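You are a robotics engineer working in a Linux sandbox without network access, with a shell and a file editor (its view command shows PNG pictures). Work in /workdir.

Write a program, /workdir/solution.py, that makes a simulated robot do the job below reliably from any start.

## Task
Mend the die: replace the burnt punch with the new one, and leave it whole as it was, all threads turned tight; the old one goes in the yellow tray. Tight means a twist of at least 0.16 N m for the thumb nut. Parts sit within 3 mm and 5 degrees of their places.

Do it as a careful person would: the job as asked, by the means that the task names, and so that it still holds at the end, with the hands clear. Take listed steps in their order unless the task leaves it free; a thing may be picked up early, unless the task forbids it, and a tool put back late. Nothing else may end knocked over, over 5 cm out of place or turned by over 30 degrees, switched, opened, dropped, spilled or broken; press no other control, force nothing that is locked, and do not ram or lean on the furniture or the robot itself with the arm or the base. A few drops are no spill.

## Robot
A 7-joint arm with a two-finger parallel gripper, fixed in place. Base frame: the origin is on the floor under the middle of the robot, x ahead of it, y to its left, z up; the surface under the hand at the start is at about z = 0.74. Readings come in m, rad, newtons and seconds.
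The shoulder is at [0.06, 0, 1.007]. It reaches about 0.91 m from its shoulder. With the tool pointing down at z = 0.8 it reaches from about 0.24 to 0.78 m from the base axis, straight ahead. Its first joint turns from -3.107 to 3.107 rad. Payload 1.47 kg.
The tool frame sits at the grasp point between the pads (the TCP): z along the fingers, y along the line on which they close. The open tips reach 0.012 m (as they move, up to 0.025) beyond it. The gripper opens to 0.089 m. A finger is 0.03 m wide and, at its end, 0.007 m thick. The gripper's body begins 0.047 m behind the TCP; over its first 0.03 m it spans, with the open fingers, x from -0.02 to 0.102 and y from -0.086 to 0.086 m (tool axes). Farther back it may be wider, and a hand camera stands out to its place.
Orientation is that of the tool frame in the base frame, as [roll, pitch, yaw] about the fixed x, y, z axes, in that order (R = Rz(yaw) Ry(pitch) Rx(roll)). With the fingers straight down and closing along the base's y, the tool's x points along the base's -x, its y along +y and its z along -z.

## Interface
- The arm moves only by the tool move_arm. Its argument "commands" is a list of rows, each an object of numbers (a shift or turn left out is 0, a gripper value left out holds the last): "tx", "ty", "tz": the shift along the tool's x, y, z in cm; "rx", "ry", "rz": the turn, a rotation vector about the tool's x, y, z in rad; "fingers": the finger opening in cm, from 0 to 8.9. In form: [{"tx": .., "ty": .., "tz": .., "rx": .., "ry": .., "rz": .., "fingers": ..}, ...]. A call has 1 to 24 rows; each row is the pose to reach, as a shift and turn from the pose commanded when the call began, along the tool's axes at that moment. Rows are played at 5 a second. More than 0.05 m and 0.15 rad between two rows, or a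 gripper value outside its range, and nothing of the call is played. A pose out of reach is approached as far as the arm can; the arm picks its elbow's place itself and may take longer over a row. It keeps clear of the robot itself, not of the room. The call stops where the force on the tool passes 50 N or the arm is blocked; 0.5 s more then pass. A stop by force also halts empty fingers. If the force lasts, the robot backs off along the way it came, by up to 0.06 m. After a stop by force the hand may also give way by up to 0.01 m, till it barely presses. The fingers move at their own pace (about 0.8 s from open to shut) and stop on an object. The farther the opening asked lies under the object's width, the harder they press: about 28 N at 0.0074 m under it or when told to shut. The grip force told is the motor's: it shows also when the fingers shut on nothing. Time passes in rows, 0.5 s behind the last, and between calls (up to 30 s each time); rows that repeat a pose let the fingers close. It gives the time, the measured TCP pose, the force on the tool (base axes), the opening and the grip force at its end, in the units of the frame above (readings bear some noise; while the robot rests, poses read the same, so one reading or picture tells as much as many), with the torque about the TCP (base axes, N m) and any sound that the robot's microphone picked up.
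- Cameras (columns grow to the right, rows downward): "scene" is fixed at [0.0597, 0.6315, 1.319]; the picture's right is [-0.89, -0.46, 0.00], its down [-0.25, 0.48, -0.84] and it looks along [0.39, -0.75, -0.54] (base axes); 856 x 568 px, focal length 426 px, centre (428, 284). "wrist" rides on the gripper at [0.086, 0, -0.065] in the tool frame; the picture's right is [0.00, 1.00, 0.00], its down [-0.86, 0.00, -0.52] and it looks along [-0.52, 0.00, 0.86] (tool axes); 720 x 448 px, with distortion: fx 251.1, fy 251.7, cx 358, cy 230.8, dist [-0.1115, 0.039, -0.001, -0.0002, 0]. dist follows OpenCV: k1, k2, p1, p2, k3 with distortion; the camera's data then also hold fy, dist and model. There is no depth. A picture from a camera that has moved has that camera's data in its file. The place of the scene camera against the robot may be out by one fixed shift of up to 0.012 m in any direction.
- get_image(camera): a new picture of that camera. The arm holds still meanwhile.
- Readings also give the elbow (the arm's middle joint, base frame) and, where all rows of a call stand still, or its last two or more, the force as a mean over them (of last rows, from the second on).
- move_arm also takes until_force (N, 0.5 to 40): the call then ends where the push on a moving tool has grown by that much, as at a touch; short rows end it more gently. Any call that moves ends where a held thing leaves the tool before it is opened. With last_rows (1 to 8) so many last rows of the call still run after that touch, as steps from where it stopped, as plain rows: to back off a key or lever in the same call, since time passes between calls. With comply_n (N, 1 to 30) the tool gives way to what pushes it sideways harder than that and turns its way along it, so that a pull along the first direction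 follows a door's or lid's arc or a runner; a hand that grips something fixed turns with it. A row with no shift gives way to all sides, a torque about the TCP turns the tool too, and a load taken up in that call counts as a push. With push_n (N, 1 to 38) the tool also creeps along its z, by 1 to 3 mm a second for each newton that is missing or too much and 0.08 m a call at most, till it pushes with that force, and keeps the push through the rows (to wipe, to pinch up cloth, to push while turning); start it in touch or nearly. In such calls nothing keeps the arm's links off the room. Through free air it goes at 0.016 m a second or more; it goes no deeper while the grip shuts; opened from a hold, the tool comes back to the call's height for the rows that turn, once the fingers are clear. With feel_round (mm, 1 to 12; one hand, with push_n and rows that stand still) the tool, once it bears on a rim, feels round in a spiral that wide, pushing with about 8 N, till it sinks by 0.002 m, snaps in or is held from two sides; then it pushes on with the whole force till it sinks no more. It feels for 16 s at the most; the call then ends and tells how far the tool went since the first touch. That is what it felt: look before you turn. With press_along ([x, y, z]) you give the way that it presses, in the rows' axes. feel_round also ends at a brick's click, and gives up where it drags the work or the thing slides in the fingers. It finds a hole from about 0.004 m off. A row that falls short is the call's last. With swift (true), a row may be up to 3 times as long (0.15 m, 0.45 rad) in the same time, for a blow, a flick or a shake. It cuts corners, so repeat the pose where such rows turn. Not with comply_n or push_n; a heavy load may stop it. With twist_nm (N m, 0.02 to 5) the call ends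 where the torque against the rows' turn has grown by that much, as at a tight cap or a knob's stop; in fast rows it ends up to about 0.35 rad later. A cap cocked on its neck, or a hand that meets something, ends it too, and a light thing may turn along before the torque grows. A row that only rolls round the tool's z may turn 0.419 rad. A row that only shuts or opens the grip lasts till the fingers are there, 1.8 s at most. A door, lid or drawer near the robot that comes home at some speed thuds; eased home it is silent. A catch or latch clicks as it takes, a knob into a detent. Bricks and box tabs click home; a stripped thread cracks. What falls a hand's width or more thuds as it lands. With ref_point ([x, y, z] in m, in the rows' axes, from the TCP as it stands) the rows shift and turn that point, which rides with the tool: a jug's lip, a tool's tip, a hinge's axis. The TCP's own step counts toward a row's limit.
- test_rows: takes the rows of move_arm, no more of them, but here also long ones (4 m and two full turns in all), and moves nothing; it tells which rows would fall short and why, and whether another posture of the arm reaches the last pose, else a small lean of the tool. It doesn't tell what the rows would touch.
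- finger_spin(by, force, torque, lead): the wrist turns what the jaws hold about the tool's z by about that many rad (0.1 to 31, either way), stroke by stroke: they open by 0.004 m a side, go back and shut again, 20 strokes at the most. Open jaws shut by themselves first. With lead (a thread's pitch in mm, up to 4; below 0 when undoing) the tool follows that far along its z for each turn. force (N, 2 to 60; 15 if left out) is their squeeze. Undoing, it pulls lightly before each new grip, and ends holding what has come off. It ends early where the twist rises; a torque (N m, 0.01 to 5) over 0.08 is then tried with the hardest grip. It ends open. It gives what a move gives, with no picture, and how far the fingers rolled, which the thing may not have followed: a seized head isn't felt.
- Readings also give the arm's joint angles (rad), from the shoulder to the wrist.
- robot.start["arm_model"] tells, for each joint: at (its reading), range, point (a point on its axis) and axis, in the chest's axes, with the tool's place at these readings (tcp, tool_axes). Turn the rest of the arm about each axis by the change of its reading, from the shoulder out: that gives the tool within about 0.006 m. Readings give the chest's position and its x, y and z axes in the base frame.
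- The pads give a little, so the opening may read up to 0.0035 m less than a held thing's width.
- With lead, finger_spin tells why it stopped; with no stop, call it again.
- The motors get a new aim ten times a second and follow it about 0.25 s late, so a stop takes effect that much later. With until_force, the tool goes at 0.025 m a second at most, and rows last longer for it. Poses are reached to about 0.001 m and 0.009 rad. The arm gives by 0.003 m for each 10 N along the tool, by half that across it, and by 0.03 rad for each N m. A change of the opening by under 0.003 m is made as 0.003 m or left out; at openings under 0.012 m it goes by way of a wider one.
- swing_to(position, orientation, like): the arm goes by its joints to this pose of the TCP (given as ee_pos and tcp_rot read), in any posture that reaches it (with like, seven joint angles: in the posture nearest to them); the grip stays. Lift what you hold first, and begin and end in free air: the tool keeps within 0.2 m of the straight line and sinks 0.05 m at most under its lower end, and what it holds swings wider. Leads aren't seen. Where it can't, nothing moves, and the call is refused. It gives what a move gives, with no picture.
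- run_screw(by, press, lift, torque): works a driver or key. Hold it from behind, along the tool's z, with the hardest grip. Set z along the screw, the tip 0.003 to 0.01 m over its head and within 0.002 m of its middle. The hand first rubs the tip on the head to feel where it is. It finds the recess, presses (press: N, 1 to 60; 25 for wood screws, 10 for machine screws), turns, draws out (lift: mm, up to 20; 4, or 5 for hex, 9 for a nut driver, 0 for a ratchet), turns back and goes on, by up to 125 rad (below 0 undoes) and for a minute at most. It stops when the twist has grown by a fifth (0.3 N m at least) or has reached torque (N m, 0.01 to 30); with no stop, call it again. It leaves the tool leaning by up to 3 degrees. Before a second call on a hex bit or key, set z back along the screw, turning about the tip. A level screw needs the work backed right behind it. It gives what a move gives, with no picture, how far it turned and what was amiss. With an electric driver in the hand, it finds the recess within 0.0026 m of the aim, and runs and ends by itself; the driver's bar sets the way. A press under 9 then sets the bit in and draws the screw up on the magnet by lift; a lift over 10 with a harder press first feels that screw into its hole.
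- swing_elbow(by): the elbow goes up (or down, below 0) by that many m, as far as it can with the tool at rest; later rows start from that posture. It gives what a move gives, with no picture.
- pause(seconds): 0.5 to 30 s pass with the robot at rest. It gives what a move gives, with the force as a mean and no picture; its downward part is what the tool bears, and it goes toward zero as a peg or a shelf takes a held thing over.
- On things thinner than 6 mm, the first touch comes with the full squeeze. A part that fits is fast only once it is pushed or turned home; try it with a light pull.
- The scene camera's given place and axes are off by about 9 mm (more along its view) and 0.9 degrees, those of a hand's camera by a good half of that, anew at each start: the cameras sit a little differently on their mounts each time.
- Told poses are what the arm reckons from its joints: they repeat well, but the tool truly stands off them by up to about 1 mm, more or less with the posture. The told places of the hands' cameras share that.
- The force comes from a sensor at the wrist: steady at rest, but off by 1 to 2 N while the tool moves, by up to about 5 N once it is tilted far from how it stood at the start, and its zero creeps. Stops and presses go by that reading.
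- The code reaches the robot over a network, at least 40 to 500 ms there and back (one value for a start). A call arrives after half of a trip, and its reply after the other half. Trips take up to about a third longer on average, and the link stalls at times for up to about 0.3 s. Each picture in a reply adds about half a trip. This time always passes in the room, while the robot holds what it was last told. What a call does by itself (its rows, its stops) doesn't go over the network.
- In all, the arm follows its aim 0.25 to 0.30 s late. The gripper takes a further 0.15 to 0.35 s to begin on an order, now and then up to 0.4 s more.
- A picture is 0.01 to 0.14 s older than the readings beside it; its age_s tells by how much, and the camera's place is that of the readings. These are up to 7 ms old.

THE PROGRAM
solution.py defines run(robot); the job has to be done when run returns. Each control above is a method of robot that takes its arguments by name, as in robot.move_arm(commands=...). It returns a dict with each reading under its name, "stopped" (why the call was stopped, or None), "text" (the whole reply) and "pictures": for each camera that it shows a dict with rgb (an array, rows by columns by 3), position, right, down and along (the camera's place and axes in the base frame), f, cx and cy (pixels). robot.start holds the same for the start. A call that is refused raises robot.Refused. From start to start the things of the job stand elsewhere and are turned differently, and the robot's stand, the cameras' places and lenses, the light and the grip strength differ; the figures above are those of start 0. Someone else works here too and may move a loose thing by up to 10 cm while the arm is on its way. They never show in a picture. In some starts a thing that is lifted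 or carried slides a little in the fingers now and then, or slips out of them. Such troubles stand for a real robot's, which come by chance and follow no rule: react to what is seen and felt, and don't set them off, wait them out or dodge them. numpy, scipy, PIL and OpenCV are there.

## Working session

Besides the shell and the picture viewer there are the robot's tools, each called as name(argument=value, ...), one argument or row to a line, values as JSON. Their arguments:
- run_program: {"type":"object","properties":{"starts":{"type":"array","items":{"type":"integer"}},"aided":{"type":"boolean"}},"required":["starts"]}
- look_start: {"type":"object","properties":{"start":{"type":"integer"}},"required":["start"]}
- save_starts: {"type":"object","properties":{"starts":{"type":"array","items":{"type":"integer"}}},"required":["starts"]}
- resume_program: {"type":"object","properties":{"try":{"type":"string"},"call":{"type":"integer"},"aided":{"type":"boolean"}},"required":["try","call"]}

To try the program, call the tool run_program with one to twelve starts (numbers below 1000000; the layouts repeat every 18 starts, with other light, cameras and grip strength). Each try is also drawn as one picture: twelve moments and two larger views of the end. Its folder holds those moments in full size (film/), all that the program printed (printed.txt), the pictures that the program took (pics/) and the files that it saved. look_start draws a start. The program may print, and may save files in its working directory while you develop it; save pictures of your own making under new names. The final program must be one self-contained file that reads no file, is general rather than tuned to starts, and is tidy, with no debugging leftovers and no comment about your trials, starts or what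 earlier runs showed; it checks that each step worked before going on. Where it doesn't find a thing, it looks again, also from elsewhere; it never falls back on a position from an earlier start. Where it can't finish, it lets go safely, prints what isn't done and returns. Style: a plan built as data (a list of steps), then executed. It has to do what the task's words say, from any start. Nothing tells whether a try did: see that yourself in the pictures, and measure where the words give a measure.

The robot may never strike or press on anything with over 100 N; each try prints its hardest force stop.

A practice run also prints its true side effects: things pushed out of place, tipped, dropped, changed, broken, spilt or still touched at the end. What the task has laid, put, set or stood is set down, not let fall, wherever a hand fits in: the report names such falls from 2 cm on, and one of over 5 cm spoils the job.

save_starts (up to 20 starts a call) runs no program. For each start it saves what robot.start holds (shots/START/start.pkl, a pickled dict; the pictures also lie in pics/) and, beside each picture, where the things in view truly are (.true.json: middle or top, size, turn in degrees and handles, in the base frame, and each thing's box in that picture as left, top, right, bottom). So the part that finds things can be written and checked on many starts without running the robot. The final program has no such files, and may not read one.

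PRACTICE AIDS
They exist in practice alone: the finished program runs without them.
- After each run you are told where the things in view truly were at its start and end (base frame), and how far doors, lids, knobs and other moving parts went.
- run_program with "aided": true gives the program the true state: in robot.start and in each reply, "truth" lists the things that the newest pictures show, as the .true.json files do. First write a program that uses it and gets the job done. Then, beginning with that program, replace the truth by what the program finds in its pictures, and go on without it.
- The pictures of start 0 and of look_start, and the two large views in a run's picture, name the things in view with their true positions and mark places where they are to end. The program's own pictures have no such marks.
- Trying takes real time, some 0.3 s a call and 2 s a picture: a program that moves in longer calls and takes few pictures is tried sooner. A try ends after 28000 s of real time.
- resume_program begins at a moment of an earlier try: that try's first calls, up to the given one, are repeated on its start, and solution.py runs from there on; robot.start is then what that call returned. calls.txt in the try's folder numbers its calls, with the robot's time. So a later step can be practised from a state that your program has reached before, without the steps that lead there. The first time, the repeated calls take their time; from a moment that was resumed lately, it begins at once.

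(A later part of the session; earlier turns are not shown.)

```bash
cd /workdir/dev; cat src/4_vision.py
```

```text
# ---------------------------------------------------------------- the hand camera

def ramp(value, low, high):
    return np.clip((value - low) / (high - low), 0, 1).astype(np.float32)


def told_camera(picture):
    pose = moved(*picture['position'])
    axes = np.column_stack([picture['right'], picture['down'], picture['along']])
    pose[:3, :3] = Rotation.from_matrix(axes).as_matrix()
    return pose


def grid(middle, reach, cell):
    """The (x, y) of the cells of a square map round a place."""
    steps = cell * np.arange(-int(reach / cell), int(reach / cell) + 1)
    return np.stack(np.meshgrid(middle[0] + steps, middle[1] + steps), -1)


class View:
    """A picture, with the camera's pose, the tool's pose and maps of its colours."""

    def __init__(self, picture, told_mount, mount, opening):
        self.tool = told_camera(picture) @ inverse(told_mount)
        self.mount, self.opening = mount, opening
        self.focal = np.array([picture['f'], picture.get('fy', picture['f'])])
        self.centre = np.array([picture['cx'], picture['cy']])
        self.dist = picture.get('dist', np.zeros(5))
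        rgb = np.asarray(picture['rgb'], np.float32)
        r, g, b = cv2.split(cv2.GaussianBlur(rgb, (0, 0), 0.7))
        self.brightness = (r + g + b) / 3
        # Images in which a part of that colour is brighter than what lies round it.
        self.contrast = {'gold': np.minimum(r - b, 3 * b) + 0.3 * r, 'yellow': r - b, 'blue': b - r,
                         'black': np.minimum(2 * (r - g), (100 - self.brightness) / 2)}
        r, g, b = cv2.split(cv2.GaussianBlur(rgb, (0, 0), 1.0) + 3)
        # How surely each pixel has that colour.
        warmth = (r - b) / r
        yellow = ramp(warmth, 0.36, 0.5) * ramp(r - b, 12, 20)
        glare = ramp(g, 190, 210) * ramp(r - g, 20, 12) * ramp(g - b, 10, 25)
        self.colour = {
            'yellow': yellow,
            'gold': np.maximum(yellow * ramp(warmth, 0.92, 0.85), glare),
            'brown': ramp((r - g) / r, 0.13, 0.2) * ramp(r, 125, 100) * ramp(warmth, 0.68, 0.55),
            'blue': ramp((b - np.maximum(r, g)) / b, 0.15, 0.3),
            'green': ramp((g - np.maximum(r, b)) / g, 0.0, 0.06) * ramp(g - r, 55, 45),
            'black': (ramp((g - r) / g, 0.07, 0.01) * ramp(g, 125, 100)
                      * ramp(np.abs(r - b) / np.maximum(r, b), 0.48, 0.34))}

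    @property
    def camera(self):
        return self.tool @ self.mount

    def project(self, points):
        local = carry(inverse(self.camera), points)
        x, y = np.moveaxis(local[..., :2] / np.maximum(local[..., 2:], 1e-3), -1, 0)
        k1, k2, p1, p2, k3 = self.dist
        rr = np.minimum(x * x + y * y, 9)
        radial = 1 + rr * (k1 + rr * (k2 + rr * k3))
        bent = np.stack([x * radial + 2 * p1 * x * y + p2 * (rr + 2 * x * x),
                         y * radial + 2 * p2 * x * y + p1 * (rr + 2 * y * y)], -1)
        return bent * self.focal + self.centre

    def shows(self, points):
        """Which points are in the picture and not hidden by the hand."""
        pixels = self.project(points)
        free = np.all((pixels > 3) & (pixels < np.array(self.brightness.shape[::-1]) - 4), -1)
        eye = place_of(self.mount)
        ray = carry(inverse(self.tool), points) - eye
        free &= ray[..., 0] > -2.2 * ray[..., 2]
        for x in (-FINGER_HALF, 0, FINGER_HALF):
            share = (x - eye[0]) / np.minimum(ray[..., 0], -1e-6)
            aside = np.abs(eye[1] + share * ray[..., 1]) - self.opening / 2
            back = finger_tip(self.opening) + 0.001 - (eye[2] + share * ray[..., 2])
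            free &= ~((share < 1) & (back > 0) & (aside > -0.001) & (aside < 0.012 + 0.3 * back))
        return free

    @staticmethod
    def pick(image, pixels):
        pixels = np.clip(pixels, -9, 9999).astype(np.float32)
        return cv2.remap(image, pixels[..., 0], pixels[..., 1], cv2.INTER_LINEAR)

    def share(self, colour, points):
        """What share of the points shows a colour."""
        return np.mean(self.pick(self.colour[colour], self.project(points[None])))

    def map(self, image, cells, z):
        """The image as it falls on map cells at a height; 0 where they can't be seen."""
        points = np.dstack([cells, np.full(cells.shape[:2], z)])
        return self.pick(image, self.project(points)) * self.shows(points)


def footprint(shape, yaw, cell):
    """A small map of the distance from the shape's outline, negative inside."""
    tail = 0.0 if shape.round else shape.shank
    x, y = np.moveaxis(grid((0, 0), np.hypot(shape.length, shape.width) / 2 + tail + 0.015, cell), -1, 0)
    if shape.round:
        return np.hypot(x, y) - shape.width / 2
    along, across = x * np.cos(yaw) + y * np.sin(yaw), y * np.cos(yaw) - x * np.sin(yaw)
    gap = np.maximum(np.abs(along) - shape.length / 2, np.abs(across) - shape.width / 2)
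    if tail:
        gap = np.minimum(gap, np.maximum(np.abs(along + (tail + shape.length / 2) / 2) - (tail + shape.length / 2) / 2,
                                         np.abs(across) - SHANK_RADIUS))
    return gap


def spot(view, shape, foot, middle, reach, least):
    """Poses near a place where the view has a patch of the shape's colour and outline, with their
    scores, best first."""
    cell = max(0.0015 if shape.length < 0.1 else 0.003, reach / (200 if shape.round else 100))
    cells = grid(middle, reach + shape.length / 2 + shape.shank + 0.015, cell)
    colour = view.map(view.colour[shape.colour], cells, foot + shape.height)
    yaws = [0.0] if shape.round else np.arange(90 if shape.shank else 45) * np.pi / 45
    scores = []
    for yaw in yaws:
        gap = footprint(shape, yaw, cell)
        inside, around = gap < -0.002, (gap > 0.002) & (gap < 0.012)
        kernel = (inside / inside.sum() - around / around.sum()).astype(np.float32)
        scores.append(cv2.filter2D(colour, -1, kernel, borderType=cv2.BORDER_CONSTANT))
    score, best_yaw = np.max(scores, 0), np.argmax(scores, 0)
    score[np.linalg.norm(cells - middle[:2], axis=-1) > reach] = 0
    found = []
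    while score.max() > least and len(found) < 10:
        peak = np.unravel_index(score.argmax(), score.shape)
        found.append((upright((*cells[peak], foot), yaws[best_yaw[peak]]), score[peak]))
        score[np.linalg.norm(cells - cells[peak], axis=-1) < 0.7 * (shape.length + shape.shank)] = 0
    return found


def ring(x, z, size, count):
    """Points of a level circle and their outward directions."""
    angles = np.arange(count) * 2 * np.pi / count
    outward = np.column_stack([np.cos(angles), np.sin(angles), np.zeros(count)])
    return np.array([x, 0, z]) + size * outward, outward


def outline(part, eye):
    """The edges that a camera at `eye` (in the part's frame) sees sharply: points and directions."""
    if part.round:
        points, outward = ring(0, part.height, part.width / 2 - part.chamfer, 48)
        sight = (eye - points) / np.linalg.norm(eye - points, axis=1, keepdims=True)
        sharp = np.sum(sight * outward, 1) < 0.25      # the chamfer glints on the near side
        edges = [(points[sharp], outward[sharp])]
    else:
        edges = []
        for side in (-1, 1):
            edges.append(([(x, side * part.width / 2, part.height)
                           for x in np.linspace(-0.47, 0.47, 30) * part.length], [(0, side, 0)] * 30))
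            edges.append(([(side * part.length / 2, y, part.height)
                           for y in np.linspace(-0.4, 0.4, 12) * part.width], [(side, 0, 0)] * 12))
    for x, size in part.holes:
        points, outward = ring(x, part.height + part.hub, size, 32 if part.round else 16)
        edges.append((points, -outward))
    return np.vstack([edge[0] for edge in edges]), np.vstack([edge[1] for edge in edges])


def find_edges(view, image, points, outward, reach):
    """Where the image falls off most steeply near each point: pixel, direction, scale, clearness."""
    pixels = view.project(points)
    along = view.project(points + 1e-4 * np.cross([0, 0, 1], outward)) - pixels
    across = (view.project(points + 1e-4 * outward) - pixels) / 1e-4
    normal = along[:, ::-1] * [1, -1] / np.linalg.norm(along, axis=1, keepdims=True)
    scale = np.sum(normal * across, 1)
    normal, scale = normal * np.sign(scale)[:, None], np.abs(scale)
    window = np.maximum(reach * scale, 2.0)
    steps = np.arange(-int(window.max()) - 2, int(window.max()) + 2.1, 0.5)
    profile = view.pick(image, pixels[:, None] + steps[:, None] * normal[:, None])
    fall, steps = profile[:, :-4] - profile[:, 4:], steps[2:-2]
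    best = np.argmax(np.where(np.abs(steps) <= window[:, None], fall, -np.inf)[:, 1:-1], 1) + 1
    before, peak, after = (fall[np.arange(len(best)), best + k] for k in (-1, 0, 1))
    offset = steps[best] + 0.5 * np.clip(0.5 * (after - before) / np.maximum(2 * peak - before - after, 1e-6), -1, 1)
    return pixels + offset[:, None] * normal, normal, scale, peak > 6


def fit(view, part, guess, free, reach=0.004):
    """Lays the part's outline on the picture's edges. `free` names what may change: x, y, z, pitch
    and yaw in the part's own frame. Gives the pose and the share of the outline that was met; for a
    plate, of its sides or of its holes and ends, whichever is less."""
    axes = [('x', 'y', 'z', 'roll', 'pitch', 'yaw').index(name) for name in free.split()]
    top = moved(z=part.height)

    def pose_for(values):
        change = np.zeros(6)
        change[axes] = values
        return guess @ top @ moved(*(change[:3] / 1000)) @ turned(*(change[3:] / 100)) @ inverse(top)

    values = np.zeros(len(axes))
    for window in (reach, reach / 2, reach / 4, reach / 4):
        pose = pose_for(values)
        points, outward = outline(part, carry(inverse(pose), place_of(view.camera)))
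        shown = view.shows(carry(pose, points))
        if shown.sum() < 12:
            return guess, 0.0
        points, outward = points[shown], outward[shown]
        edge, normal, scale, clear = find_edges(view, view.contrast[part.colour], carry(pose, points),
                                                outward @ pose[:3, :3].T, window)

        def misses(values):
            return np.sum((view.project(carry(pose_for(values), points)) - edge) * normal, 1)

        values = least_squares(lambda v: np.append(misses(v) * clear, 0.02 * v), values,
                               loss='cauchy', f_scale=max(0.5, 0.3 * window * np.median(scale))).x
    left = misses(values)
    bleed = np.clip(np.median(left), -1.2, 0)       # a glaring face looks larger than it is
    met = clear & (np.abs(left - bleed) < np.maximum(0.8, 0.0006 * scale))
    sides = np.abs(outward[:, 0]) < 1e-6
    groups = [met] if part.round else [met[sides], met[~sides]]
    return pose_for(values), min(group.sum() / max(len(group), 8) for group in groups)


def hub_is_up(view, pose):
    """Whether a slanting view shows the dark side of a hub across a nut's face."""
    pose, _ = fit(view, replace(NUT, holes=()), pose, 'x y')
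    eye = carry(inverse(pose), place_of(view.camera)) * (1, 1, 0)
    line = carry(pose, np.outer(np.linspace(0.0035, 0.012, 18), eye / np.linalg.norm(eye)) + (0, 0, HEAD))
    shade = view.pick(view.brightness, view.project(line[None]))[0]
    flanks = np.minimum(np.maximum.accumulate(shade), np.maximum.accumulate(shade[::-1])[::-1])
    return np.any(shade < 0.75 * flanks)


def hub_is_ahead(view, pose):
    """Whether a nut on its rim, seen from above, stands out more toward +x in the middle than at its edges."""
    xs, middles = np.linspace(-0.018, 0.018, 37), []
    for ys in ((-0.004, 0, 0.004), (-0.013, -0.0115, 0.0115, 0.013)):
        gold = np.array([view.share('gold', carry(pose, [(x, y, 0.024) for y in ys])) for x in xs])
        middles.append(gold @ xs / max(gold.sum(), 1e-6))
    return middles[0] > middles[1]


class Floor:
    """A map of the bench from one view: how far each cell is from anything that is not bare bench."""
    CELL = 0.003

    def __init__(self, view, middle, reach, z):
        self.cells = grid(middle, reach, self.CELL)
        green = cv2.blur(view.map(view.colour['green'], self.cells, z), (3, 3))
        self.bare = np.pad(green[1:-1, 1:-1] > 0.4, 1)

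    def claim(self, pose, length, width, bare=False):
        local = carry(inverse(pose), np.dstack([self.cells, np.zeros(self.bare.shape)]))
        self.bare[(np.abs(local[..., 0]) < length / 2) & (np.abs(local[..., 1]) < width / 2)] = bare

    def room(self):
        """A function that gives the free room round points."""
        free = self.CELL * cv2.distanceTransform(self.bare.astype(np.uint8), cv2.DIST_L2, 5)

        def room_at(points):
            index = np.rint((points[..., :2] - self.cells[0, 0]) / self.CELL).astype(int)
            index = np.clip(index, 0, len(free) - 1)
            return free[index[..., 1], index[..., 0]]
        return room_at


@dataclass
class Sighting:
    """A part as it was seen: the shape of its posture, that shape's pose, and how sure this is."""
    shape: Part
    pose: np.ndarray
    view: View = None
    score: float = 0.0
```

```bash
cd /workdir/dev; sed -n 1,340p src/5_job.py
```

```text
# ---------------------------------------------------------------- the job

class Job:
    """What is known of the bench, and the steps of the job."""

    def __init__(self, robot):
        self.robot, self.arm = robot, Arm(robot)
        self.told_mount = inverse(self.arm.pose) @ told_camera(robot.start['pictures']['wrist'])
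        self.mount = self.told_mount
        self.bench = BENCH
        self.die = None         # on the bench under the die's middle; x along it, y toward the robot
        self.socket = None      # the burnt punch's place along the die
        self.fitted = {RIGHT_NUT, LEFT_NUT, PLATE, BAR, OLD_PUNCH}
        self.last = {}          # where each loose part was last seen, put or lost
        self.dropped = set()
        self.berth = {}         # a place on the bench for each part
        self.failed = []        # tool poses from which the part now wanted could not be gripped
        self.in_hand = None     # the held part's pose in the tool's frame

    def in_die(self, along, height):
        return self.die @ moved(x=along, z=height)

    def home(self, part):
        return self.in_die(self.socket if part.shank else part.along, part.seat)

    def over_die(self, pose):
        x, y, _ = carry(inverse(self.die), place_of(pose))
        return abs(x) < 0.11 and abs(y) < 0.035

    def top(self):
        """The height of the die's uppermost plate as it now stands."""
        return max([PUNCH_PLATE_TOP] + [layer.seat + layer.height for layer in self.fitted & {BAR, PLATE}])

    # ------------------------------------------------------------ moving about

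    def clear_height(self):
        """Where the TCP has to be for the fingers and what they hold to clear the die."""
        return self.bench + DIE_TOP + 0.018 + (self.arm.held.grip if self.arm.held else FINGER_TIP)

    def mind_elbow(self, limit):
        """The elbow drifts sideways as the tool goes about. Past a limit it is brought back."""
        arm = self.arm
        if abs(arm.joints[2]) > limit:
            arm.go(at_height(arm.aim, max(arm.aim[2, 3], self.clear_height() + 0.07)))
            arm.unwind()

    def travel(self, goal, fingers=None):
        """Up to where everything clears the die, across, and gently down to the goal."""
        arm, clear = self.arm, self.clear_height()
        self.mind_elbow(1.5 if arm.held else 0.7)
        if arm.aim[2, 3] < clear - 0.003:
            arm.go(at_height(arm.aim, clear))
        arm.go(at_height(goal, max(clear, goal[2, 3])), fingers)
        if arm.held and goal[2, 3] < clear - 0.1:       # over a place that was seen to be free
            arm.go(at_height(goal, clear - 0.1))
        if goal[2, 3] < clear:
            arm.go(goal, step=0.02, until_force=10)

    def look(self, picture=None):
        picture = picture or self.robot.get_image(camera='wrist')['pictures']['wrist']
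        return View(picture, self.told_mount, self.mount, self.arm.opening)

    def look_down(self, place, height=0.21, yaw=None):
        """A view with the camera over a place, the TCP at a height over the bench."""
        yaw = bearing(place) if yaw is None else yaw
        self.travel(pointing_down((place[0], place[1], self.bench + height), yaw) @ moved(x=-CAMERA_OUT),
                    fingers=None if self.arm.held else 0.07)
        return self.look()

    def touch(self, part):
        """Feels for the top of a part in the die. Gives how much higher it is than expected."""
        top = carry(self.home(part), (0, 0, part.height))
        tool = pointing_down(top + (0, 0, FINGER_TIP + 0.015), heading(self.die))
        self.travel(min(spun(tool, 2), key=lambda tool: abs(roll_of(tool))), fingers=0.013)
        if not self.arm.creep(tool[2, 3] - 0.035, force=4):
            raise Trouble(f'the {part.name} was not felt')
        return self.arm.pose[2, 3] - finger_tip(self.arm.opening) - top[2]

    def feel_seated(self, part):
        if abs(self.touch(part)) > 0.003:
            raise Trouble(f'the {part.name} is not down in its place')

    # ------------------------------------------------------------ finding the die

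    def nuts_seen(self, view, middle, reach):
        """The two thumb nuts on a blue plate near a place, or None."""
        for plate, _ in spot(view, PLATE, self.bench + PLATE.seat, middle, reach, 0.4):
            nuts = [spot(view, NUT, self.bench + NUT.seat, carry(plate, (along, 0, 0)), 0.03, 0.5)
                    for along in (-POST, POST)]
            if all(nuts) and abs(distance(nuts[0][0][0], nuts[1][0][0]) - 2 * POST) < 0.015:
                return [place_of(found[0][0]) for found in nuts]
        return None

    def set_die(self, nuts):
        middle, way = (nuts[0] + nuts[1]) / 2, nuts[1] - nuts[0]
        yaw = np.arctan2(way[1], way[0])
        if np.sin(yaw - bearing(middle)) < 0:
            yaw += np.pi
        self.die = upright((middle[0], middle[1], self.bench), yaw)

    def find_die(self):
        """Looks over whatever resembles the blue plate, then over the whole bench."""
        view = self.look(self.robot.start['pictures']['wrist'])
        hints = spot(view, PLATE, self.bench + PLATE.seat, SHOULDER + (0.45, 0, 0), 0.6, 0.15)
        ways = [bearing(place_of(pose)) for pose, _ in hints if 0.4 < radius(place_of(pose)) < 0.8][:2]
        for way in ways + [0, -0.4, -0.8, -1.2, 0.4, 0.8, 1.2]:
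            place = SHOULDER + 0.68 * np.array([np.cos(way), np.sin(way), 0])
            nuts = self.nuts_seen(self.look_down(place, 0.33), place, 0.3)
            if nuts:
                return self.set_die(nuts)
        raise Trouble('the die was not found')

    def feel_height(self):
        self.bench += self.touch(PLATE)
        self.die = at_height(self.die, self.bench)

    def calibrate(self):
        """Sights the nuts from several sides and solves for the camera's mount and their places."""
        nuts, sightings = (RIGHT_NUT, LEFT_NUT), []
        for along, height, turn in ((POST, 0.20, 0), (0.03, 0.27, 0), (0, 0.21, 1), (POST, 0.21, 1),
                                    (-POST, 0.21, 1), (-0.03, 0.27, 2), (-POST, 0.20, 2)):
            view = self.look_down(place_of(self.in_die(along, 0)), height, heading(self.die) - turn * np.pi / 2)
            for nut in nuts:
                for guess, _ in spot(view, nut, self.bench + nut.seat, place_of(self.home(nut)), 0.03, 0.5)[:1]:
                    pose, met = fit(view, nut, guess, 'x y z')
                    if met > 0.55:
                        top = carry(pose, (0, 0, nut.height))
                        sightings.append((view, nut, view.project(top), np.linalg.norm(top - place_of(view.camera))))
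        if min(sum(seen is nut for _, seen, _, _ in sightings) for nut in nuts) < 3:
            raise Trouble('the thumb nuts were not seen well enough')

        def unpack(values):
            tops = {nut: carry(self.home(nut), (*shift, nut.height)) for nut, shift in zip(nuts, (values[6:8], values[8:]))}
            return self.told_mount @ moved(*values[:3]) @ turned(*values[3:6]), tops

        def misses(values):
            mount, tops = unpack(values)
            result = [values[:3] / 0.03, values[3:6] / 0.05]
            for view, nut, pixel, depth in sightings:
                view.mount = mount
                result.append((view.project(tops[nut]) - pixel) * depth / view.focal / 0.001)
            return np.concatenate(result)

        solved = least_squares(misses, np.zeros(10), loss='soft_l1', f_scale=0.5, x_scale=0.01)
        self.mount, tops = unpack(solved.x)
        self.set_die(list(tops.values()))
        if (np.median(np.abs(solved.fun[6:])) > 0.7
                or abs(np.linalg.norm(tops[LEFT_NUT] - tops[RIGHT_NUT]) - 2 * POST) > 0.003):
            raise Trouble('the camera could not be calibrated')

    def find_burnt_punch(self):
        """The darker of the two punch heads."""
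        view = self.look_down(place_of(self.die))
        shade = {along: np.median(view.map(view.brightness, grid(place_of(self.in_die(along, 0)), 0.005, 0.001),
                                           self.bench + BAR.seat)) for along in (-SOCKET, SOCKET)}
        if min(shade.values()) > 0.75 * max(shade.values()):
            raise Trouble('the burnt punch could not be told from the sound one')
        self.socket = min(shade, key=shade.get)

    # ------------------------------------------------------------ finding loose parts

    def postures(self, part):
        """The ways in which a part may lie: shape, height of its foot, and what is unknown of its pose."""
        if part not in self.last or part is TRAY:
            return [(part, 0.0, 'x y' if part.round else 'x y yaw')]
        if part.round:
            return ([(part, foot, 'x y') for foot in (0.0, self.top(), part.seat if part.shank else STUD_TOP)]
                    + [(ON_ITS_SIDE[part], foot, '') for foot in (0.0, self.top())])
        return [(part, 0.0, 'x y yaw')] + [(part, foot, 'x y z roll pitch yaw') for foot in (
            part.seat, (part.seat + STUD_TOP) / 2, STUD_TOP, 0.01)]

    def can_lie(self, part, pose, foot):
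        """Whether a part at this place would have its foot at that height over the bench."""
        if not self.over_die(pose):
            return foot < 0.03 and radius(place_of(pose)) < 0.9
        if part.round and distance(pose, self.home(part)) < 0.007:
            return foot == STUD_TOP or (part.shank > 0 and foot > 0.03)
        return foot == self.top() if part.round else foot > 0.03

    def sight(self, view, part, postures, middle, reach, least):
        """What the view shows of a part near a place, the surest sighting first."""
        others = [self.home(nut) for nut in self.fitted & {RIGHT_NUT, LEFT_NUT}]
        others += [pose for other, pose in self.last.items() if other is not part and other.colour == part.colour]
        if self.socket and part.round:
            others.append(self.in_die(-self.socket, 0))
        sightings = []
        for rank, (shape, foot, free) in enumerate(postures):
            for pose, score in spot(view, shape, self.bench + foot, middle, reach, 0.4 if shape.sharp else least + 0.1):
                if not self.can_lie(part, pose, foot) or any(distance(pose, other) < 0.015 for other in others):
                    continue
                if not shape.sharp and foot == 0 and not self.on_bare_bench(view, pose):
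                    continue
                if shape.sharp:
                    pose, met = fit(view, shape, pose, free, 0.008 if 'pitch' in free else 0.004)
                    if met < least:
                        continue
                    score = 1 + met + 0.2 * (rank == 0)
                sightings.append(Sighting(shape, pose, view, score))
        return sorted(sightings, key=lambda sighting: -sighting.score)

    @staticmethod
    def on_bare_bench(view, pose):
        """Tells a small loose thing from a like patch on a larger one."""
        return view.share('green', carry(pose, ring(0, 0, 0.03, 24)[0])) > 0.45

    @staticmethod
    def has_hole(seen):
        """Tells a nut, or a picture of one, from the head of a punch."""
        face = seen.view.map(seen.view.brightness, grid(place_of(seen.pose), 0.005, 0.001),
                             seen.pose[2, 3] + seen.shape.height)
        return np.ptp(face) > 0.45 * np.median(face)

    def lookouts(self, last):
        """Views (place, height, yaw) to search with: where a thing should be, then all round the die."""
        along = heading(self.die)
        views = [] if last is None else [(place_of(last), 0.21, None), (place_of(last), 0.33, None)]
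        return views + [(carry(self.die, (x, y, 0)), 0.31, yaw) for x, y, yaw in (
            (-0.08, 0.03, along), (0.08, 0.03, along + np.pi), (0, 0.14, None), (-0.12, -0.08, None), (0.12, -0.08, None))]

    def measure(self, part, postures, hint):
        """A close look at a hint: from straight over it, then from beside that. None if it is false."""
        place = place_of(hint.pose)
        for aside in (0.0, 0.06):
            view = self.look_down(carry(upright(place, bearing(place)), (0, aside, 0)),
                                  0.21 + 0.5 * (place[2] - self.bench))
            for seen in self.sight(view, part, postures, place, 0.04, 0.6):
                if not (seen.shape is NEW_PUNCH and self.has_hole(seen)):
                    return seen
        return None

    def locate_hub(self, seen):
        """Settles on which side a dropped nut has its hub."""
        if seen.shape is NUT_ON_RIM:
            return replace(seen, pose=seen.pose @ turned(z=np.pi * hub_is_ahead(seen.view, seen.pose)))
        tools = [moved(z=0.06) @ pose @ grasp(NUT) for pose in spun(seen.pose, 12)]
        self.travel(min(tools, key=lambda tool: self.strain(tool, 0.07)), fingers=0.07)
        return replace(seen, shape=NUT_ON_FACE) if hub_is_up(self.look(), seen.pose) else seen

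    def find(self, part):
        """Searches for a loose part and measures it."""
        last, postures, tried = self.last.get(part), self.postures(part), []
        for place, height, yaw in self.lookouts(last):
            view = self.look_down(place, height, yaw)
            hints = self.sight(view, part, postures, place, 0.15 if height < 0.3 else 0.35, 0.4)
            if last is not None:
                hints.sort(key=lambda hint: distance(hint.pose, last) - 0.1 * hint.score)
            for hint in hints[:4]:
                if any(distance(hint.pose, other) < 0.015 for other in tried):
                    continue
                seen = self.measure(part, postures, hint)
                if seen is not None:
                    self.last[part] = seen.pose
                    return self.locate_hub(seen) if part.along and part in self.dropped else seen
                tried.append(hint.pose)
        raise Trouble(f'the {part.name} was not found')

    def free_place(self, part):
        """A bare place in front of the die. Room is left for the plates that have yet to come off."""
        view = self.look_down(carry(self.die, (0.05, 0.12, 0)), 0.30)
        floor = Floor(view, carry(self.die, (0.05, 0.2, 0)), 0.36, self.bench)
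        places = carry(self.die, [(x, y, 0) for x in np.arange(-0.24, 0.32, 0.01) for y in np.arange(0.135, 0.34, 0.005)])
        waiting = [plate for plate in (PLATE, BAR) if plate in self.fitted and part.round]
        for other in waiting + [part]:
            spine = np.outer(np.linspace(-0.5, 0.5, 9) * (other.length - other.width), self.die[:3, 0])
            room = floor.room()(places[:, None] + spine).min(1) - other.width / 2
            room[(radius(places) < 0.29) | (radius(places) > 0.66)] = 0
            astray = np.linalg.norm(places - carry(self.die, (*BERTHS[other], 0)), axis=1)
            best = np.argmax(np.minimum(room, 0.045) - 0.08 * astray)
            pose = upright(places[best], heading(self.die))
            floor.claim(pose, other.length, other.width)
        if room[best] < 0.02:
            raise Trouble(f'there is no room for the {part.name}')
        self.berth[part] = pose

    # ------------------------------------------------------------ choosing holds

    def crowding(self, tool, opening):
        """By how much the hand comes too close to the die as it now stands."""
        points, gaps = hand_points(opening)
        local = np.abs(carry(inverse(self.die) @ tool, points))
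        boxes = [(0, 0.125, 0.04, 0.03), (0, 0.108, 0.024, PUNCH_PLATE_TOP),
                 (SOCKET, 0.009, 0.009, BAR.seat), (POST, 0.012, 0.012, DIE_TOP if PLATE in self.fitted else STUD_TOP)]
        boxes += [(0, layer.length / 2, layer.width / 2, layer.seat + layer.height) for layer in self.fitted & {BAR, PLATE}]
        worst = 0.0
        for x, *half in boxes:
            outside = np.abs(local - (x, 0, 0)) - half
            gap = np.linalg.norm(np.maximum(outside, 0), axis=1) + np.minimum(outside.max(1), 0)
            worst = max(worst, np.max(gaps - gap))
        return worst

    def strain(self, tool, opening):
        """How poor a tool pose is. Over 1 it is out of reach or too close to the die."""
        lean = yaw_and_lean(tool)[1]
        way = bearing(place_of(tool))
        return (300 * max(0, span(moved(z=0.045) @ tool) - SPAN) + 200 * self.crowding(tool, opening)
                + 0.05 * abs(roll_of(tool)) + 10 * max(0, abs(roll_of(tool)) - MAX_ROLL)
                + 0.3 * abs(lean @ (np.cos(way), np.sin(way), 0)) + 2 * max(0, np.linalg.norm(lean) - 1.3))

    def floor_round(self, seen, view):
        """The free room round a sighted part, as a view shows it."""
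        floor = Floor(view, place_of(seen.pose), 0.22, self.bench)
        floor.claim(seen.pose, 1.3 * seen.shape.length, 1.3 * seen.shape.width, bare=True)
        if not seen.shape.round:
            floor.claim(seen.pose @ moved(x=-seen.shape.shank / 2), 1.8 * seen.shape.shank, seen.shape.width, bare=True)
        return floor.room()

    def clutter(self, tool, opening, room):
        """How close the lower parts of the hand come to other things. Over 1 a finger would land on one."""
        points = carry(tool, hand_points(opening)[0])
        heights, gaps = points[:, 2] - self.bench, room(points)
        if heights.min() > 0.08:
            return 0.0
        return 0.9 * np.mean(ramp(gaps[heights <= 0.08], 0.015, 0)) + np.any((heights < 0.02) & (gaps == 0))

    def best_hold(self, seen, pitches, goals=()):
        """The handiest hold on a sighted part that also suits one of the goals, or None."""
        shape, opening = seen.shape, seen.shape.width + 0.018
        room = seen.view and self.floor_round(seen, seen.view)
        options = []
        for pose in spun(seen.pose, 24 if shape.round and room else 2):
            for pitch in pitches:
                tool = pose @ grasp(shape, pitch)
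                strain, clutter = self.strain(tool, opening), self.clutter(tool, opening, room) if room else 0.0
                if max(strain, clutter) >= 1 or (room and self.has_failed(tool)):
                    continue
                in_hand = between_pads(shape, inverse(tool) @ seen.pose)
                arrival = min([self.strain(goal @ inverse(in_hand), opening) for goal in goals], default=0)
                if arrival < 1:
                    options.append((strain + arrival + abs(pitch) + 2 * clutter, tool))
        return min(options, key=lambda option: option[0])[1] if options else None

    def has_failed(self, tool):
        return any(distance(tool, other) < 0.025 and np.linalg.norm(rotvec(inverse(other) @ tool)) < 0.7
                   for other in self.failed)

    # ------------------------------------------------------------ handling

    def lower_to(self, tool):
        """Down to a hold. Fingers that meet something just short of it stay a little higher."""
        arm = self.arm
```

```bash
cd /workdir/dev; sed -n 341,700p src/5_job.py
```

```text
        arm.go(at_height(tool, arm.aim[2, 3]))
        free = arm.force[2]
        arm.creep(tool[2, 3], force=5, step=0.004)
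        if arm.pose[2, 3] > tool[2, 3] + 0.004:
            raise Trouble('the fingers met something on their way down')
        if arm.force[2] > free + 1.5:
            arm.go(at_height(arm.aim, arm.pose[2, 3] + 0.0025))

    def grip(self, part):
        self.arm.fingers(0)
        if abs(self.arm.opening - part.width) > 0.003:
            self.arm.fingers(part.width + 0.018)
            raise Trouble(f'the fingers did not close on the {part.name}')
        self.arm.held = part

    def release(self, gap=0.014):
        part, self.arm.held = self.arm.held, None
        self.arm.fingers(part.width + gap)

    def confirm(self, seen):
        """Makes sure that a part on the bench has not been moved since it was sighted."""
        if self.over_die(seen.pose):
            return
        view, shape = self.look(), seen.shape
        if shape.sharp:
            pose, met = fit(view, shape, seen.pose, 'x y' if shape.round else 'x y yaw')
            there = met > 0.3 and distance(pose, seen.pose) < (0.005 if shape.round else 0.003)
        else:
            there = view.share(shape.colour, carry(seen.pose, ring(0, shape.height, 0.005, 12)[0])) > 0.4
        if not there:
            raise Trouble(f'the {shape.name} is not where it was')

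    def take(self, part, seen, tool):
        """Grips a sighted part and draws it straight up."""
        arm, shape, pose = self.arm, seen.shape, seen.pose
        self.failed.append(tool)
        self.travel(moved(z=0.04) @ tool, fingers=shape.width + 0.018)
        self.confirm(seen)
        self.lower_to(tool)
        self.confirm(seen)
        self.grip(part)
        self.failed.clear()
        self.in_hand = between_pads(shape, inverse(arm.pose) @ pose)
        self.fitted.discard(part)
        if arm.creep(tool[2, 3] + (0.042 if self.over_die(pose) else 0.015), force=20, step=0.005):
            arm.creep(tool[2, 3], force=20)
            self.release()
            self.last[part] = pose
            if part.along and self.over_die(pose):      # a nut whose thread has taken
                self.fitted.add(part)
            raise Trouble(f'the {part.name} is stuck')

    def drag(self, seen):
        """Draws a part that lies too close to other things into the open, under the fingertips."""
        arm, shape = self.arm, seen.shape
        self.failed.clear()
        room = self.floor_round(seen, self.look_down(place_of(seen.pose), 0.33))
        spine = carry(seen.pose, np.outer(np.linspace(-0.5, 0.5, 9) * max(0, shape.length - shape.width), (1, 0, 0)))
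        way = max(ring(0, 0, 0.055, 24)[0], key=lambda way: sum(room(spine + t * way).min() for t in (0.3, 0.6, 1)))
        top = carry(seen.pose, (0, 0, shape.height + shape.hub if shape.sharp else shape.width))
        tool = min((pointing_down(top, yaw, pitch) @ moved(z=-FINGER_TIP)
                    for yaw in np.arange(24) * np.pi / 12 for pitch in (0, -0.15, -0.3)),
                   key=lambda tool: self.strain(tool, 0.0) + self.clutter(tool, 0.0, room) + tilt(tool))
        if self.over_die(seen.pose) or self.strain(tool, 0.0) > 2:
            raise Trouble(f'the {shape.name} lies where the hand cannot get at it')
        self.travel(moved(z=0.025) @ tool, fingers=0.0)
        arm.creep(tool[2, 3] - 0.01, force=5)
        arm.follow([moved(*(t * way)) @ arm.aim for t in np.maximum(0, np.linspace(-0.4, 1, 15))], push_n=12)
        arm.aim = arm.pose
        arm.go(moved(z=0.035) @ arm.aim, step=0.02)

    def stand(self, heel=(0.0, 0.0, 0.0)):
        """Where fallen parts are tipped up: on top of the die, since the hand lying level needs room
        under it. With a heel, the pose of a part that has been tipped onto it there."""
        x, z, turn = heel
        slant = np.cos(bearing(place_of(self.die)) - heading(self.die))
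        place = carry(self.die, (0.045 * slant, 0.004, self.top()))
        return upright(place, bearing(place)) @ inverse(moved(x=x, z=z) @ turned(y=turn))

    def tip_up(self, shape):
        """Gives the held part a quarter turn toward upright, in the arm's plane, and sets it down."""
        self.bring([self.stand()], 0.015)
        self.mind_elbow(0.3)
        tool = self.stand(shape.heel) @ inverse(self.in_hand)
        self.arm.go(moved(z=0.02) @ tool)
        self.set_down(tool)

    def fetch(self, part, goals, pitches=(0.0,)):
        """Picks a part up from wherever it is, in a hold that suits one of the goals, and gives its
        shape. One that has fallen over is first tipped up, one that lies badly first moved."""
        for _ in range(ATTEMPTS):
            seen = Sighting(part, self.home(part)) if part in self.fitted else self.find(part)
            shape = seen.shape
            tool = (self.best_hold(seen, np.arange(-0.25, 0.06, 0.05), [self.stand(shape.heel)]) if shape.heel
                    else self.best_hold(seen, pitches, goals))
            if tool is not None:
                self.take(part, seen, tool)
                if not shape.heel:
                    return shape
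                self.tip_up(shape)
                continue
            tool = self.best_hold(seen, np.arange(-0.3, 0.61, 0.15) if part.round else pitches)
            if tool is None:
                self.drag(seen)
            else:
                self.free_place(part)
                self.take(part, seen, tool)
                self.lay_aside()
        raise Trouble(f'no hold was found on the {part.name}')

    def bring(self, goals, above):
        """Takes the held part to a height over the handiest goal. Gives the tool's pose at that goal."""
        arm = self.arm
        goal = min(goals, key=lambda goal: self.strain(goal @ inverse(self.in_hand), arm.held.width + 0.014)
                   + 0.1 * abs(roll_of(goal @ inverse(self.in_hand)) - roll_of(arm.aim)) + 10 * distance(goal, goals[0]))
        self.travel(moved(z=above + 0.012) @ goal @ inverse(self.in_hand))
        return goal @ inverse(self.in_hand)

    def set_down(self, tool):
        """Lowers the held part till the ground bears it, and lets go."""
        arm = self.arm
        if not (arm.creep(tool[2, 3] + 0.008, force=4, step=0.004) or arm.creep(tool[2, 3] - 0.015, force=4)):
            raise Trouble(f'the {arm.held.name} found no ground')
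        self.last[arm.held] = upright(place_of(at_height(tool @ self.in_hand, self.bench)))
        self.release()
        arm.go(moved(z=0.035) @ arm.aim, step=0.02)

    def berth_poses(self, part):
        if not part.round:
            return spun(self.berth[part], 2)
        place = place_of(self.berth[part])
        return [upright(place, bearing(place) + turn) for turn in np.arange(-3, 4) * 0.5]

    def lay_aside(self):
        self.set_down(self.bring(self.berth_poses(self.arm.held), 0.015))

    def recover(self):
        """After a step that failed: notes where a part was lost, or lays aside the one still held."""
        part = self.arm.held
        if self.arm.has_lost_hold():
            self.last[part], self.arm.held = self.arm.pose, None
            self.dropped.add(part)
        elif part in self.fitted:
            self.release()
        elif part is not None:
            if part not in self.berth:
                self.free_place(part)
            self.lay_aside()

    # ------------------------------------------------------------ the plates and the punches

    def take_off(self, part):
        if part not in self.berth:
            self.free_place(part)
        if part.along and part in self.fitted:
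            self.unscrew(part)
        elif part.along and distance(self.find(part).pose, self.berth[part]) < 0.08:
            return
        else:
            self.fetch(part, self.berth_poses(part))
        self.lay_aside()

    def put_in(self, part):
        """Lowers a plate over the posts, or the new punch into its socket, and feels that it is down."""
        arm, goals = self.arm, spun(self.home(part), 2)
        self.fetch(part, goals, np.arange(-0.2, 0.41, 0.05) if part.round else (0.0,))
        above = (PUNCH_PLATE_TOP if part.round else STUD_TOP) - part.seat
        tool = self.bring(goals, above)
        for shift in [np.zeros(3), *ring(0, 0, 0.002, 6)[0]]:
            arm.go(moved(*shift) @ at_height(tool, arm.aim[2, 3]))
            arm.creep(tool[2, 3] - 0.004, force=8)
            if arm.pose[2, 3] < tool[2, 3] + 0.008:
                break
            arm.creep(tool[2, 3] + above + 0.012, force=20, step=0.005)
        else:
            raise Trouble(f'the {part.name} did not go home')
        self.release()
        self.last[part] = self.home(part)
        arm.go(moved(z=0.035) @ arm.aim, step=0.02)
        self.feel_seated(part)
        self.fitted.add(part)
        self.last.pop(part)

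    def in_tray(self, tray):
        """Whether something dark of a punch's size shows in the tray."""
        cells = grid(place_of(tray.pose), 0.08, 0.001)
        local = np.abs(carry(inverse(tray.pose), np.dstack([cells, np.zeros(cells.shape[:2])])))
        inner = (local[..., 0] < TRAY.length / 2 - 0.004) & (local[..., 1] < TRAY.width / 2 - 0.004)
        return np.sum(tray.view.map(tray.view.colour['brown'], cells, self.bench + TRAY.height) * inner) > 200

    def discard_old_punch(self):
        tray = self.find(TRAY)
        if OLD_PUNCH not in self.fitted and self.in_tray(tray):
            return
        goals = [upright(carry(tray.pose, (x, y, TRAY_FLOOR)), bearing(place_of(tray.pose)) + turn)
                 for x, y in ((0, 0), (-0.025, 0), (0.025, 0), (0, -0.012), (0, 0.012)) for turn in np.arange(-4, 5) * 0.3]
        if self.fetch(OLD_PUNCH, goals, np.arange(0, 0.61, 0.05)) is not OLD_PUNCH:
            goals = [goal @ moved(x=0.01) for goal in goals]        # it lies, with its shank behind
        tool = self.bring(goals, TRAY.height)
        if not spot(self.look(), TRAY, self.bench, place_of(tray.pose), 0.012, 0.4):
            raise Trouble('the tray is not where it was')
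        self.set_down(tool)
        if not self.in_tray(self.find(TRAY)):
            raise Trouble('the burnt punch is not in the tray')

    # ------------------------------------------------------------ the nuts

    def nut_hold(self, nut):
        """The nut's home, turned to face outward, and the pitch with which the arm reaches over it."""
        place = place_of(self.home(nut))
        home = upright(place, bearing(place))
        for pitch in np.arange(0, 0.2, 0.005):
            if span(moved(z=0.016) @ home @ grasp(nut, pitch)) <= SPAN:
                return home, pitch
        raise Trouble(f'the {nut.name} is out of reach')

    def nut_is_fast(self):
        """A light pull on the gripped nut."""
        return self.arm.creep(self.arm.aim[2, 3] + 0.005, force=4, step=0.001)

    def unscrew(self, nut):
        """Turns a nut off its stud, stroke by stroke, and ends holding it."""
        arm = self.arm
        home, pitch = self.nut_hold(nut)
        seat = home @ grasp(nut, pitch)
        self.travel(moved(z=0.03) @ seat @ turned(z=MAX_ROLL), fingers=nut.width + 0.014)
        self.lower_to(seat @ turned(z=MAX_ROLL))
        for stroke in range(1, 15):
            place = place_of(seat) + (0, 0, min(stroke * 2 * MAX_ROLL * THREAD_LEAD, STUD_TOP - nut.seat + 0.001))
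            self.grip(nut)
            arm.roll(-2 * MAX_ROLL, place)
            self.fitted.discard(nut)
            if not self.nut_is_fast():
                self.in_hand = inverse(grasp(nut))
                return
            self.fitted.add(nut)
            self.release(0.008)
            arm.roll(2 * MAX_ROLL, place)
        raise Trouble(f'the {nut.name} does not come off')

    def start_nut(self, nut):
        """Sets a nut on its stud and turns it till the thread takes."""
        if nut in self.fitted:
            return
        arm = self.arm
        home, pitch = self.nut_hold(nut)
        goal = moved(z=STUD_TOP - nut.seat) @ home
        self.fetch(nut, (), (pitch,))
        tool = self.bring([goal], 0.0)
        if not arm.creep(tool[2, 3] - 0.004, force=4, step=0.001):
            raise Trouble('the stud was not felt')
        arm.roll(MAX_ROLL, place_of(at_height(tool, arm.pose[2, 3] - 0.001)), twist_nm=0.1)
        if not self.nut_is_fast():
            raise Trouble(f'the thread of the {nut.name} did not take')
        self.release(0.008)
        self.fitted.add(nut)
        self.last.pop(nut)

    def tighten(self, nut):
        """Runs a started nut down, then turns it in small steps till the twist is reached."""
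        arm = self.arm
        home, pitch = self.nut_hold(nut)
        seat = home @ grasp(nut, pitch)
        rise = STUD_TOP - nut.seat - 0.001
        self.travel(moved(z=rise + 0.03) @ seat @ turned(z=-MAX_ROLL), fingers=nut.width + 0.014)
        self.lower_to(moved(z=rise) @ seat @ turned(z=-MAX_ROLL))
        for _ in range(14):
            turn, rate = (2 * MAX_ROLL, 0.41) if rise > 0.0015 else (3.4, 0.15)
            rise = max(0.0, rise - turn * THREAD_LEAD)
            self.grip(nut)
            seated = arm.roll(turn, place_of(seat) + (0, 0, rise), rate, twist_nm=0.1)
            self.release(0.008)
            if seated:
                break
            arm.roll(-turn, place_of(seat) + (0, 0, rise))
        arm.go(seat @ turned(z=-0.9))
        zero = arm.twist
        self.grip(nut)
        for _ in range(15):
            arm.roll(0.12, place_of(seat), rate=0.04)
            if arm.twist - zero > TIGHT:
                break
        else:
            raise Trouble(f'the {nut.name} does not get tight')
        self.release()
        self.feel_seated(nut)

    def withdraw(self):
        self.travel(at_height(self.arm.aim, self.bench + 0.32))


PLAN = [
    ('find the die', Job.find_die),
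    ('feel its height', Job.feel_height),
    ('calibrate the camera', Job.calibrate),
    ('find the new punch', Job.find, NEW_PUNCH),
    ('find the tray', Job.find, TRAY),
    ('take off the right thumb nut', Job.take_off, RIGHT_NUT),
    ('take off the left thumb nut', Job.take_off, LEFT_NUT),
    ('take off the top plate', Job.take_off, PLATE),
    ('take off the backing bar', Job.take_off, BAR),
    ('find the burnt punch', Job.find_burnt_punch),
    ('put the burnt punch in the tray', Job.discard_old_punch),
    ('put the new punch in', Job.put_in, NEW_PUNCH),
    ('put the backing bar back', Job.put_in, BAR),
    ('put the top plate back', Job.put_in, PLATE),
    ('start the left thumb nut', Job.start_nut, LEFT_NUT),
    ('turn the left thumb nut tight', Job.tighten, LEFT_NUT),
    ('start the right thumb nut', Job.start_nut, RIGHT_NUT),
    ('turn the right thumb nut tight', Job.tighten, RIGHT_NUT),
    ('see that the burnt punch is still in the tray', Job.discard_old_punch),
]


def attempt(job, name, action, *arguments):
    """Does one step, again from its beginning whenever it fails. Tells whether it was done."""
    for _ in range(ATTEMPTS):
        try:
            job.recover()
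            action(job, *arguments)
            return True
        except (Trouble, job.robot.Refused) as trouble:
            print(f'{name}: {trouble}')
    return False


def run(robot):
    job = Job(robot)
    for number, step in enumerate(PLAN):
        if not attempt(job, *step):
            print('Not done: ' + '; '.join(name for name, *_ in PLAN[number:]) + '.')
            break
    else:
        print('The die is mended.')
    attempt(job, 'withdraw', Job.withdraw)
```

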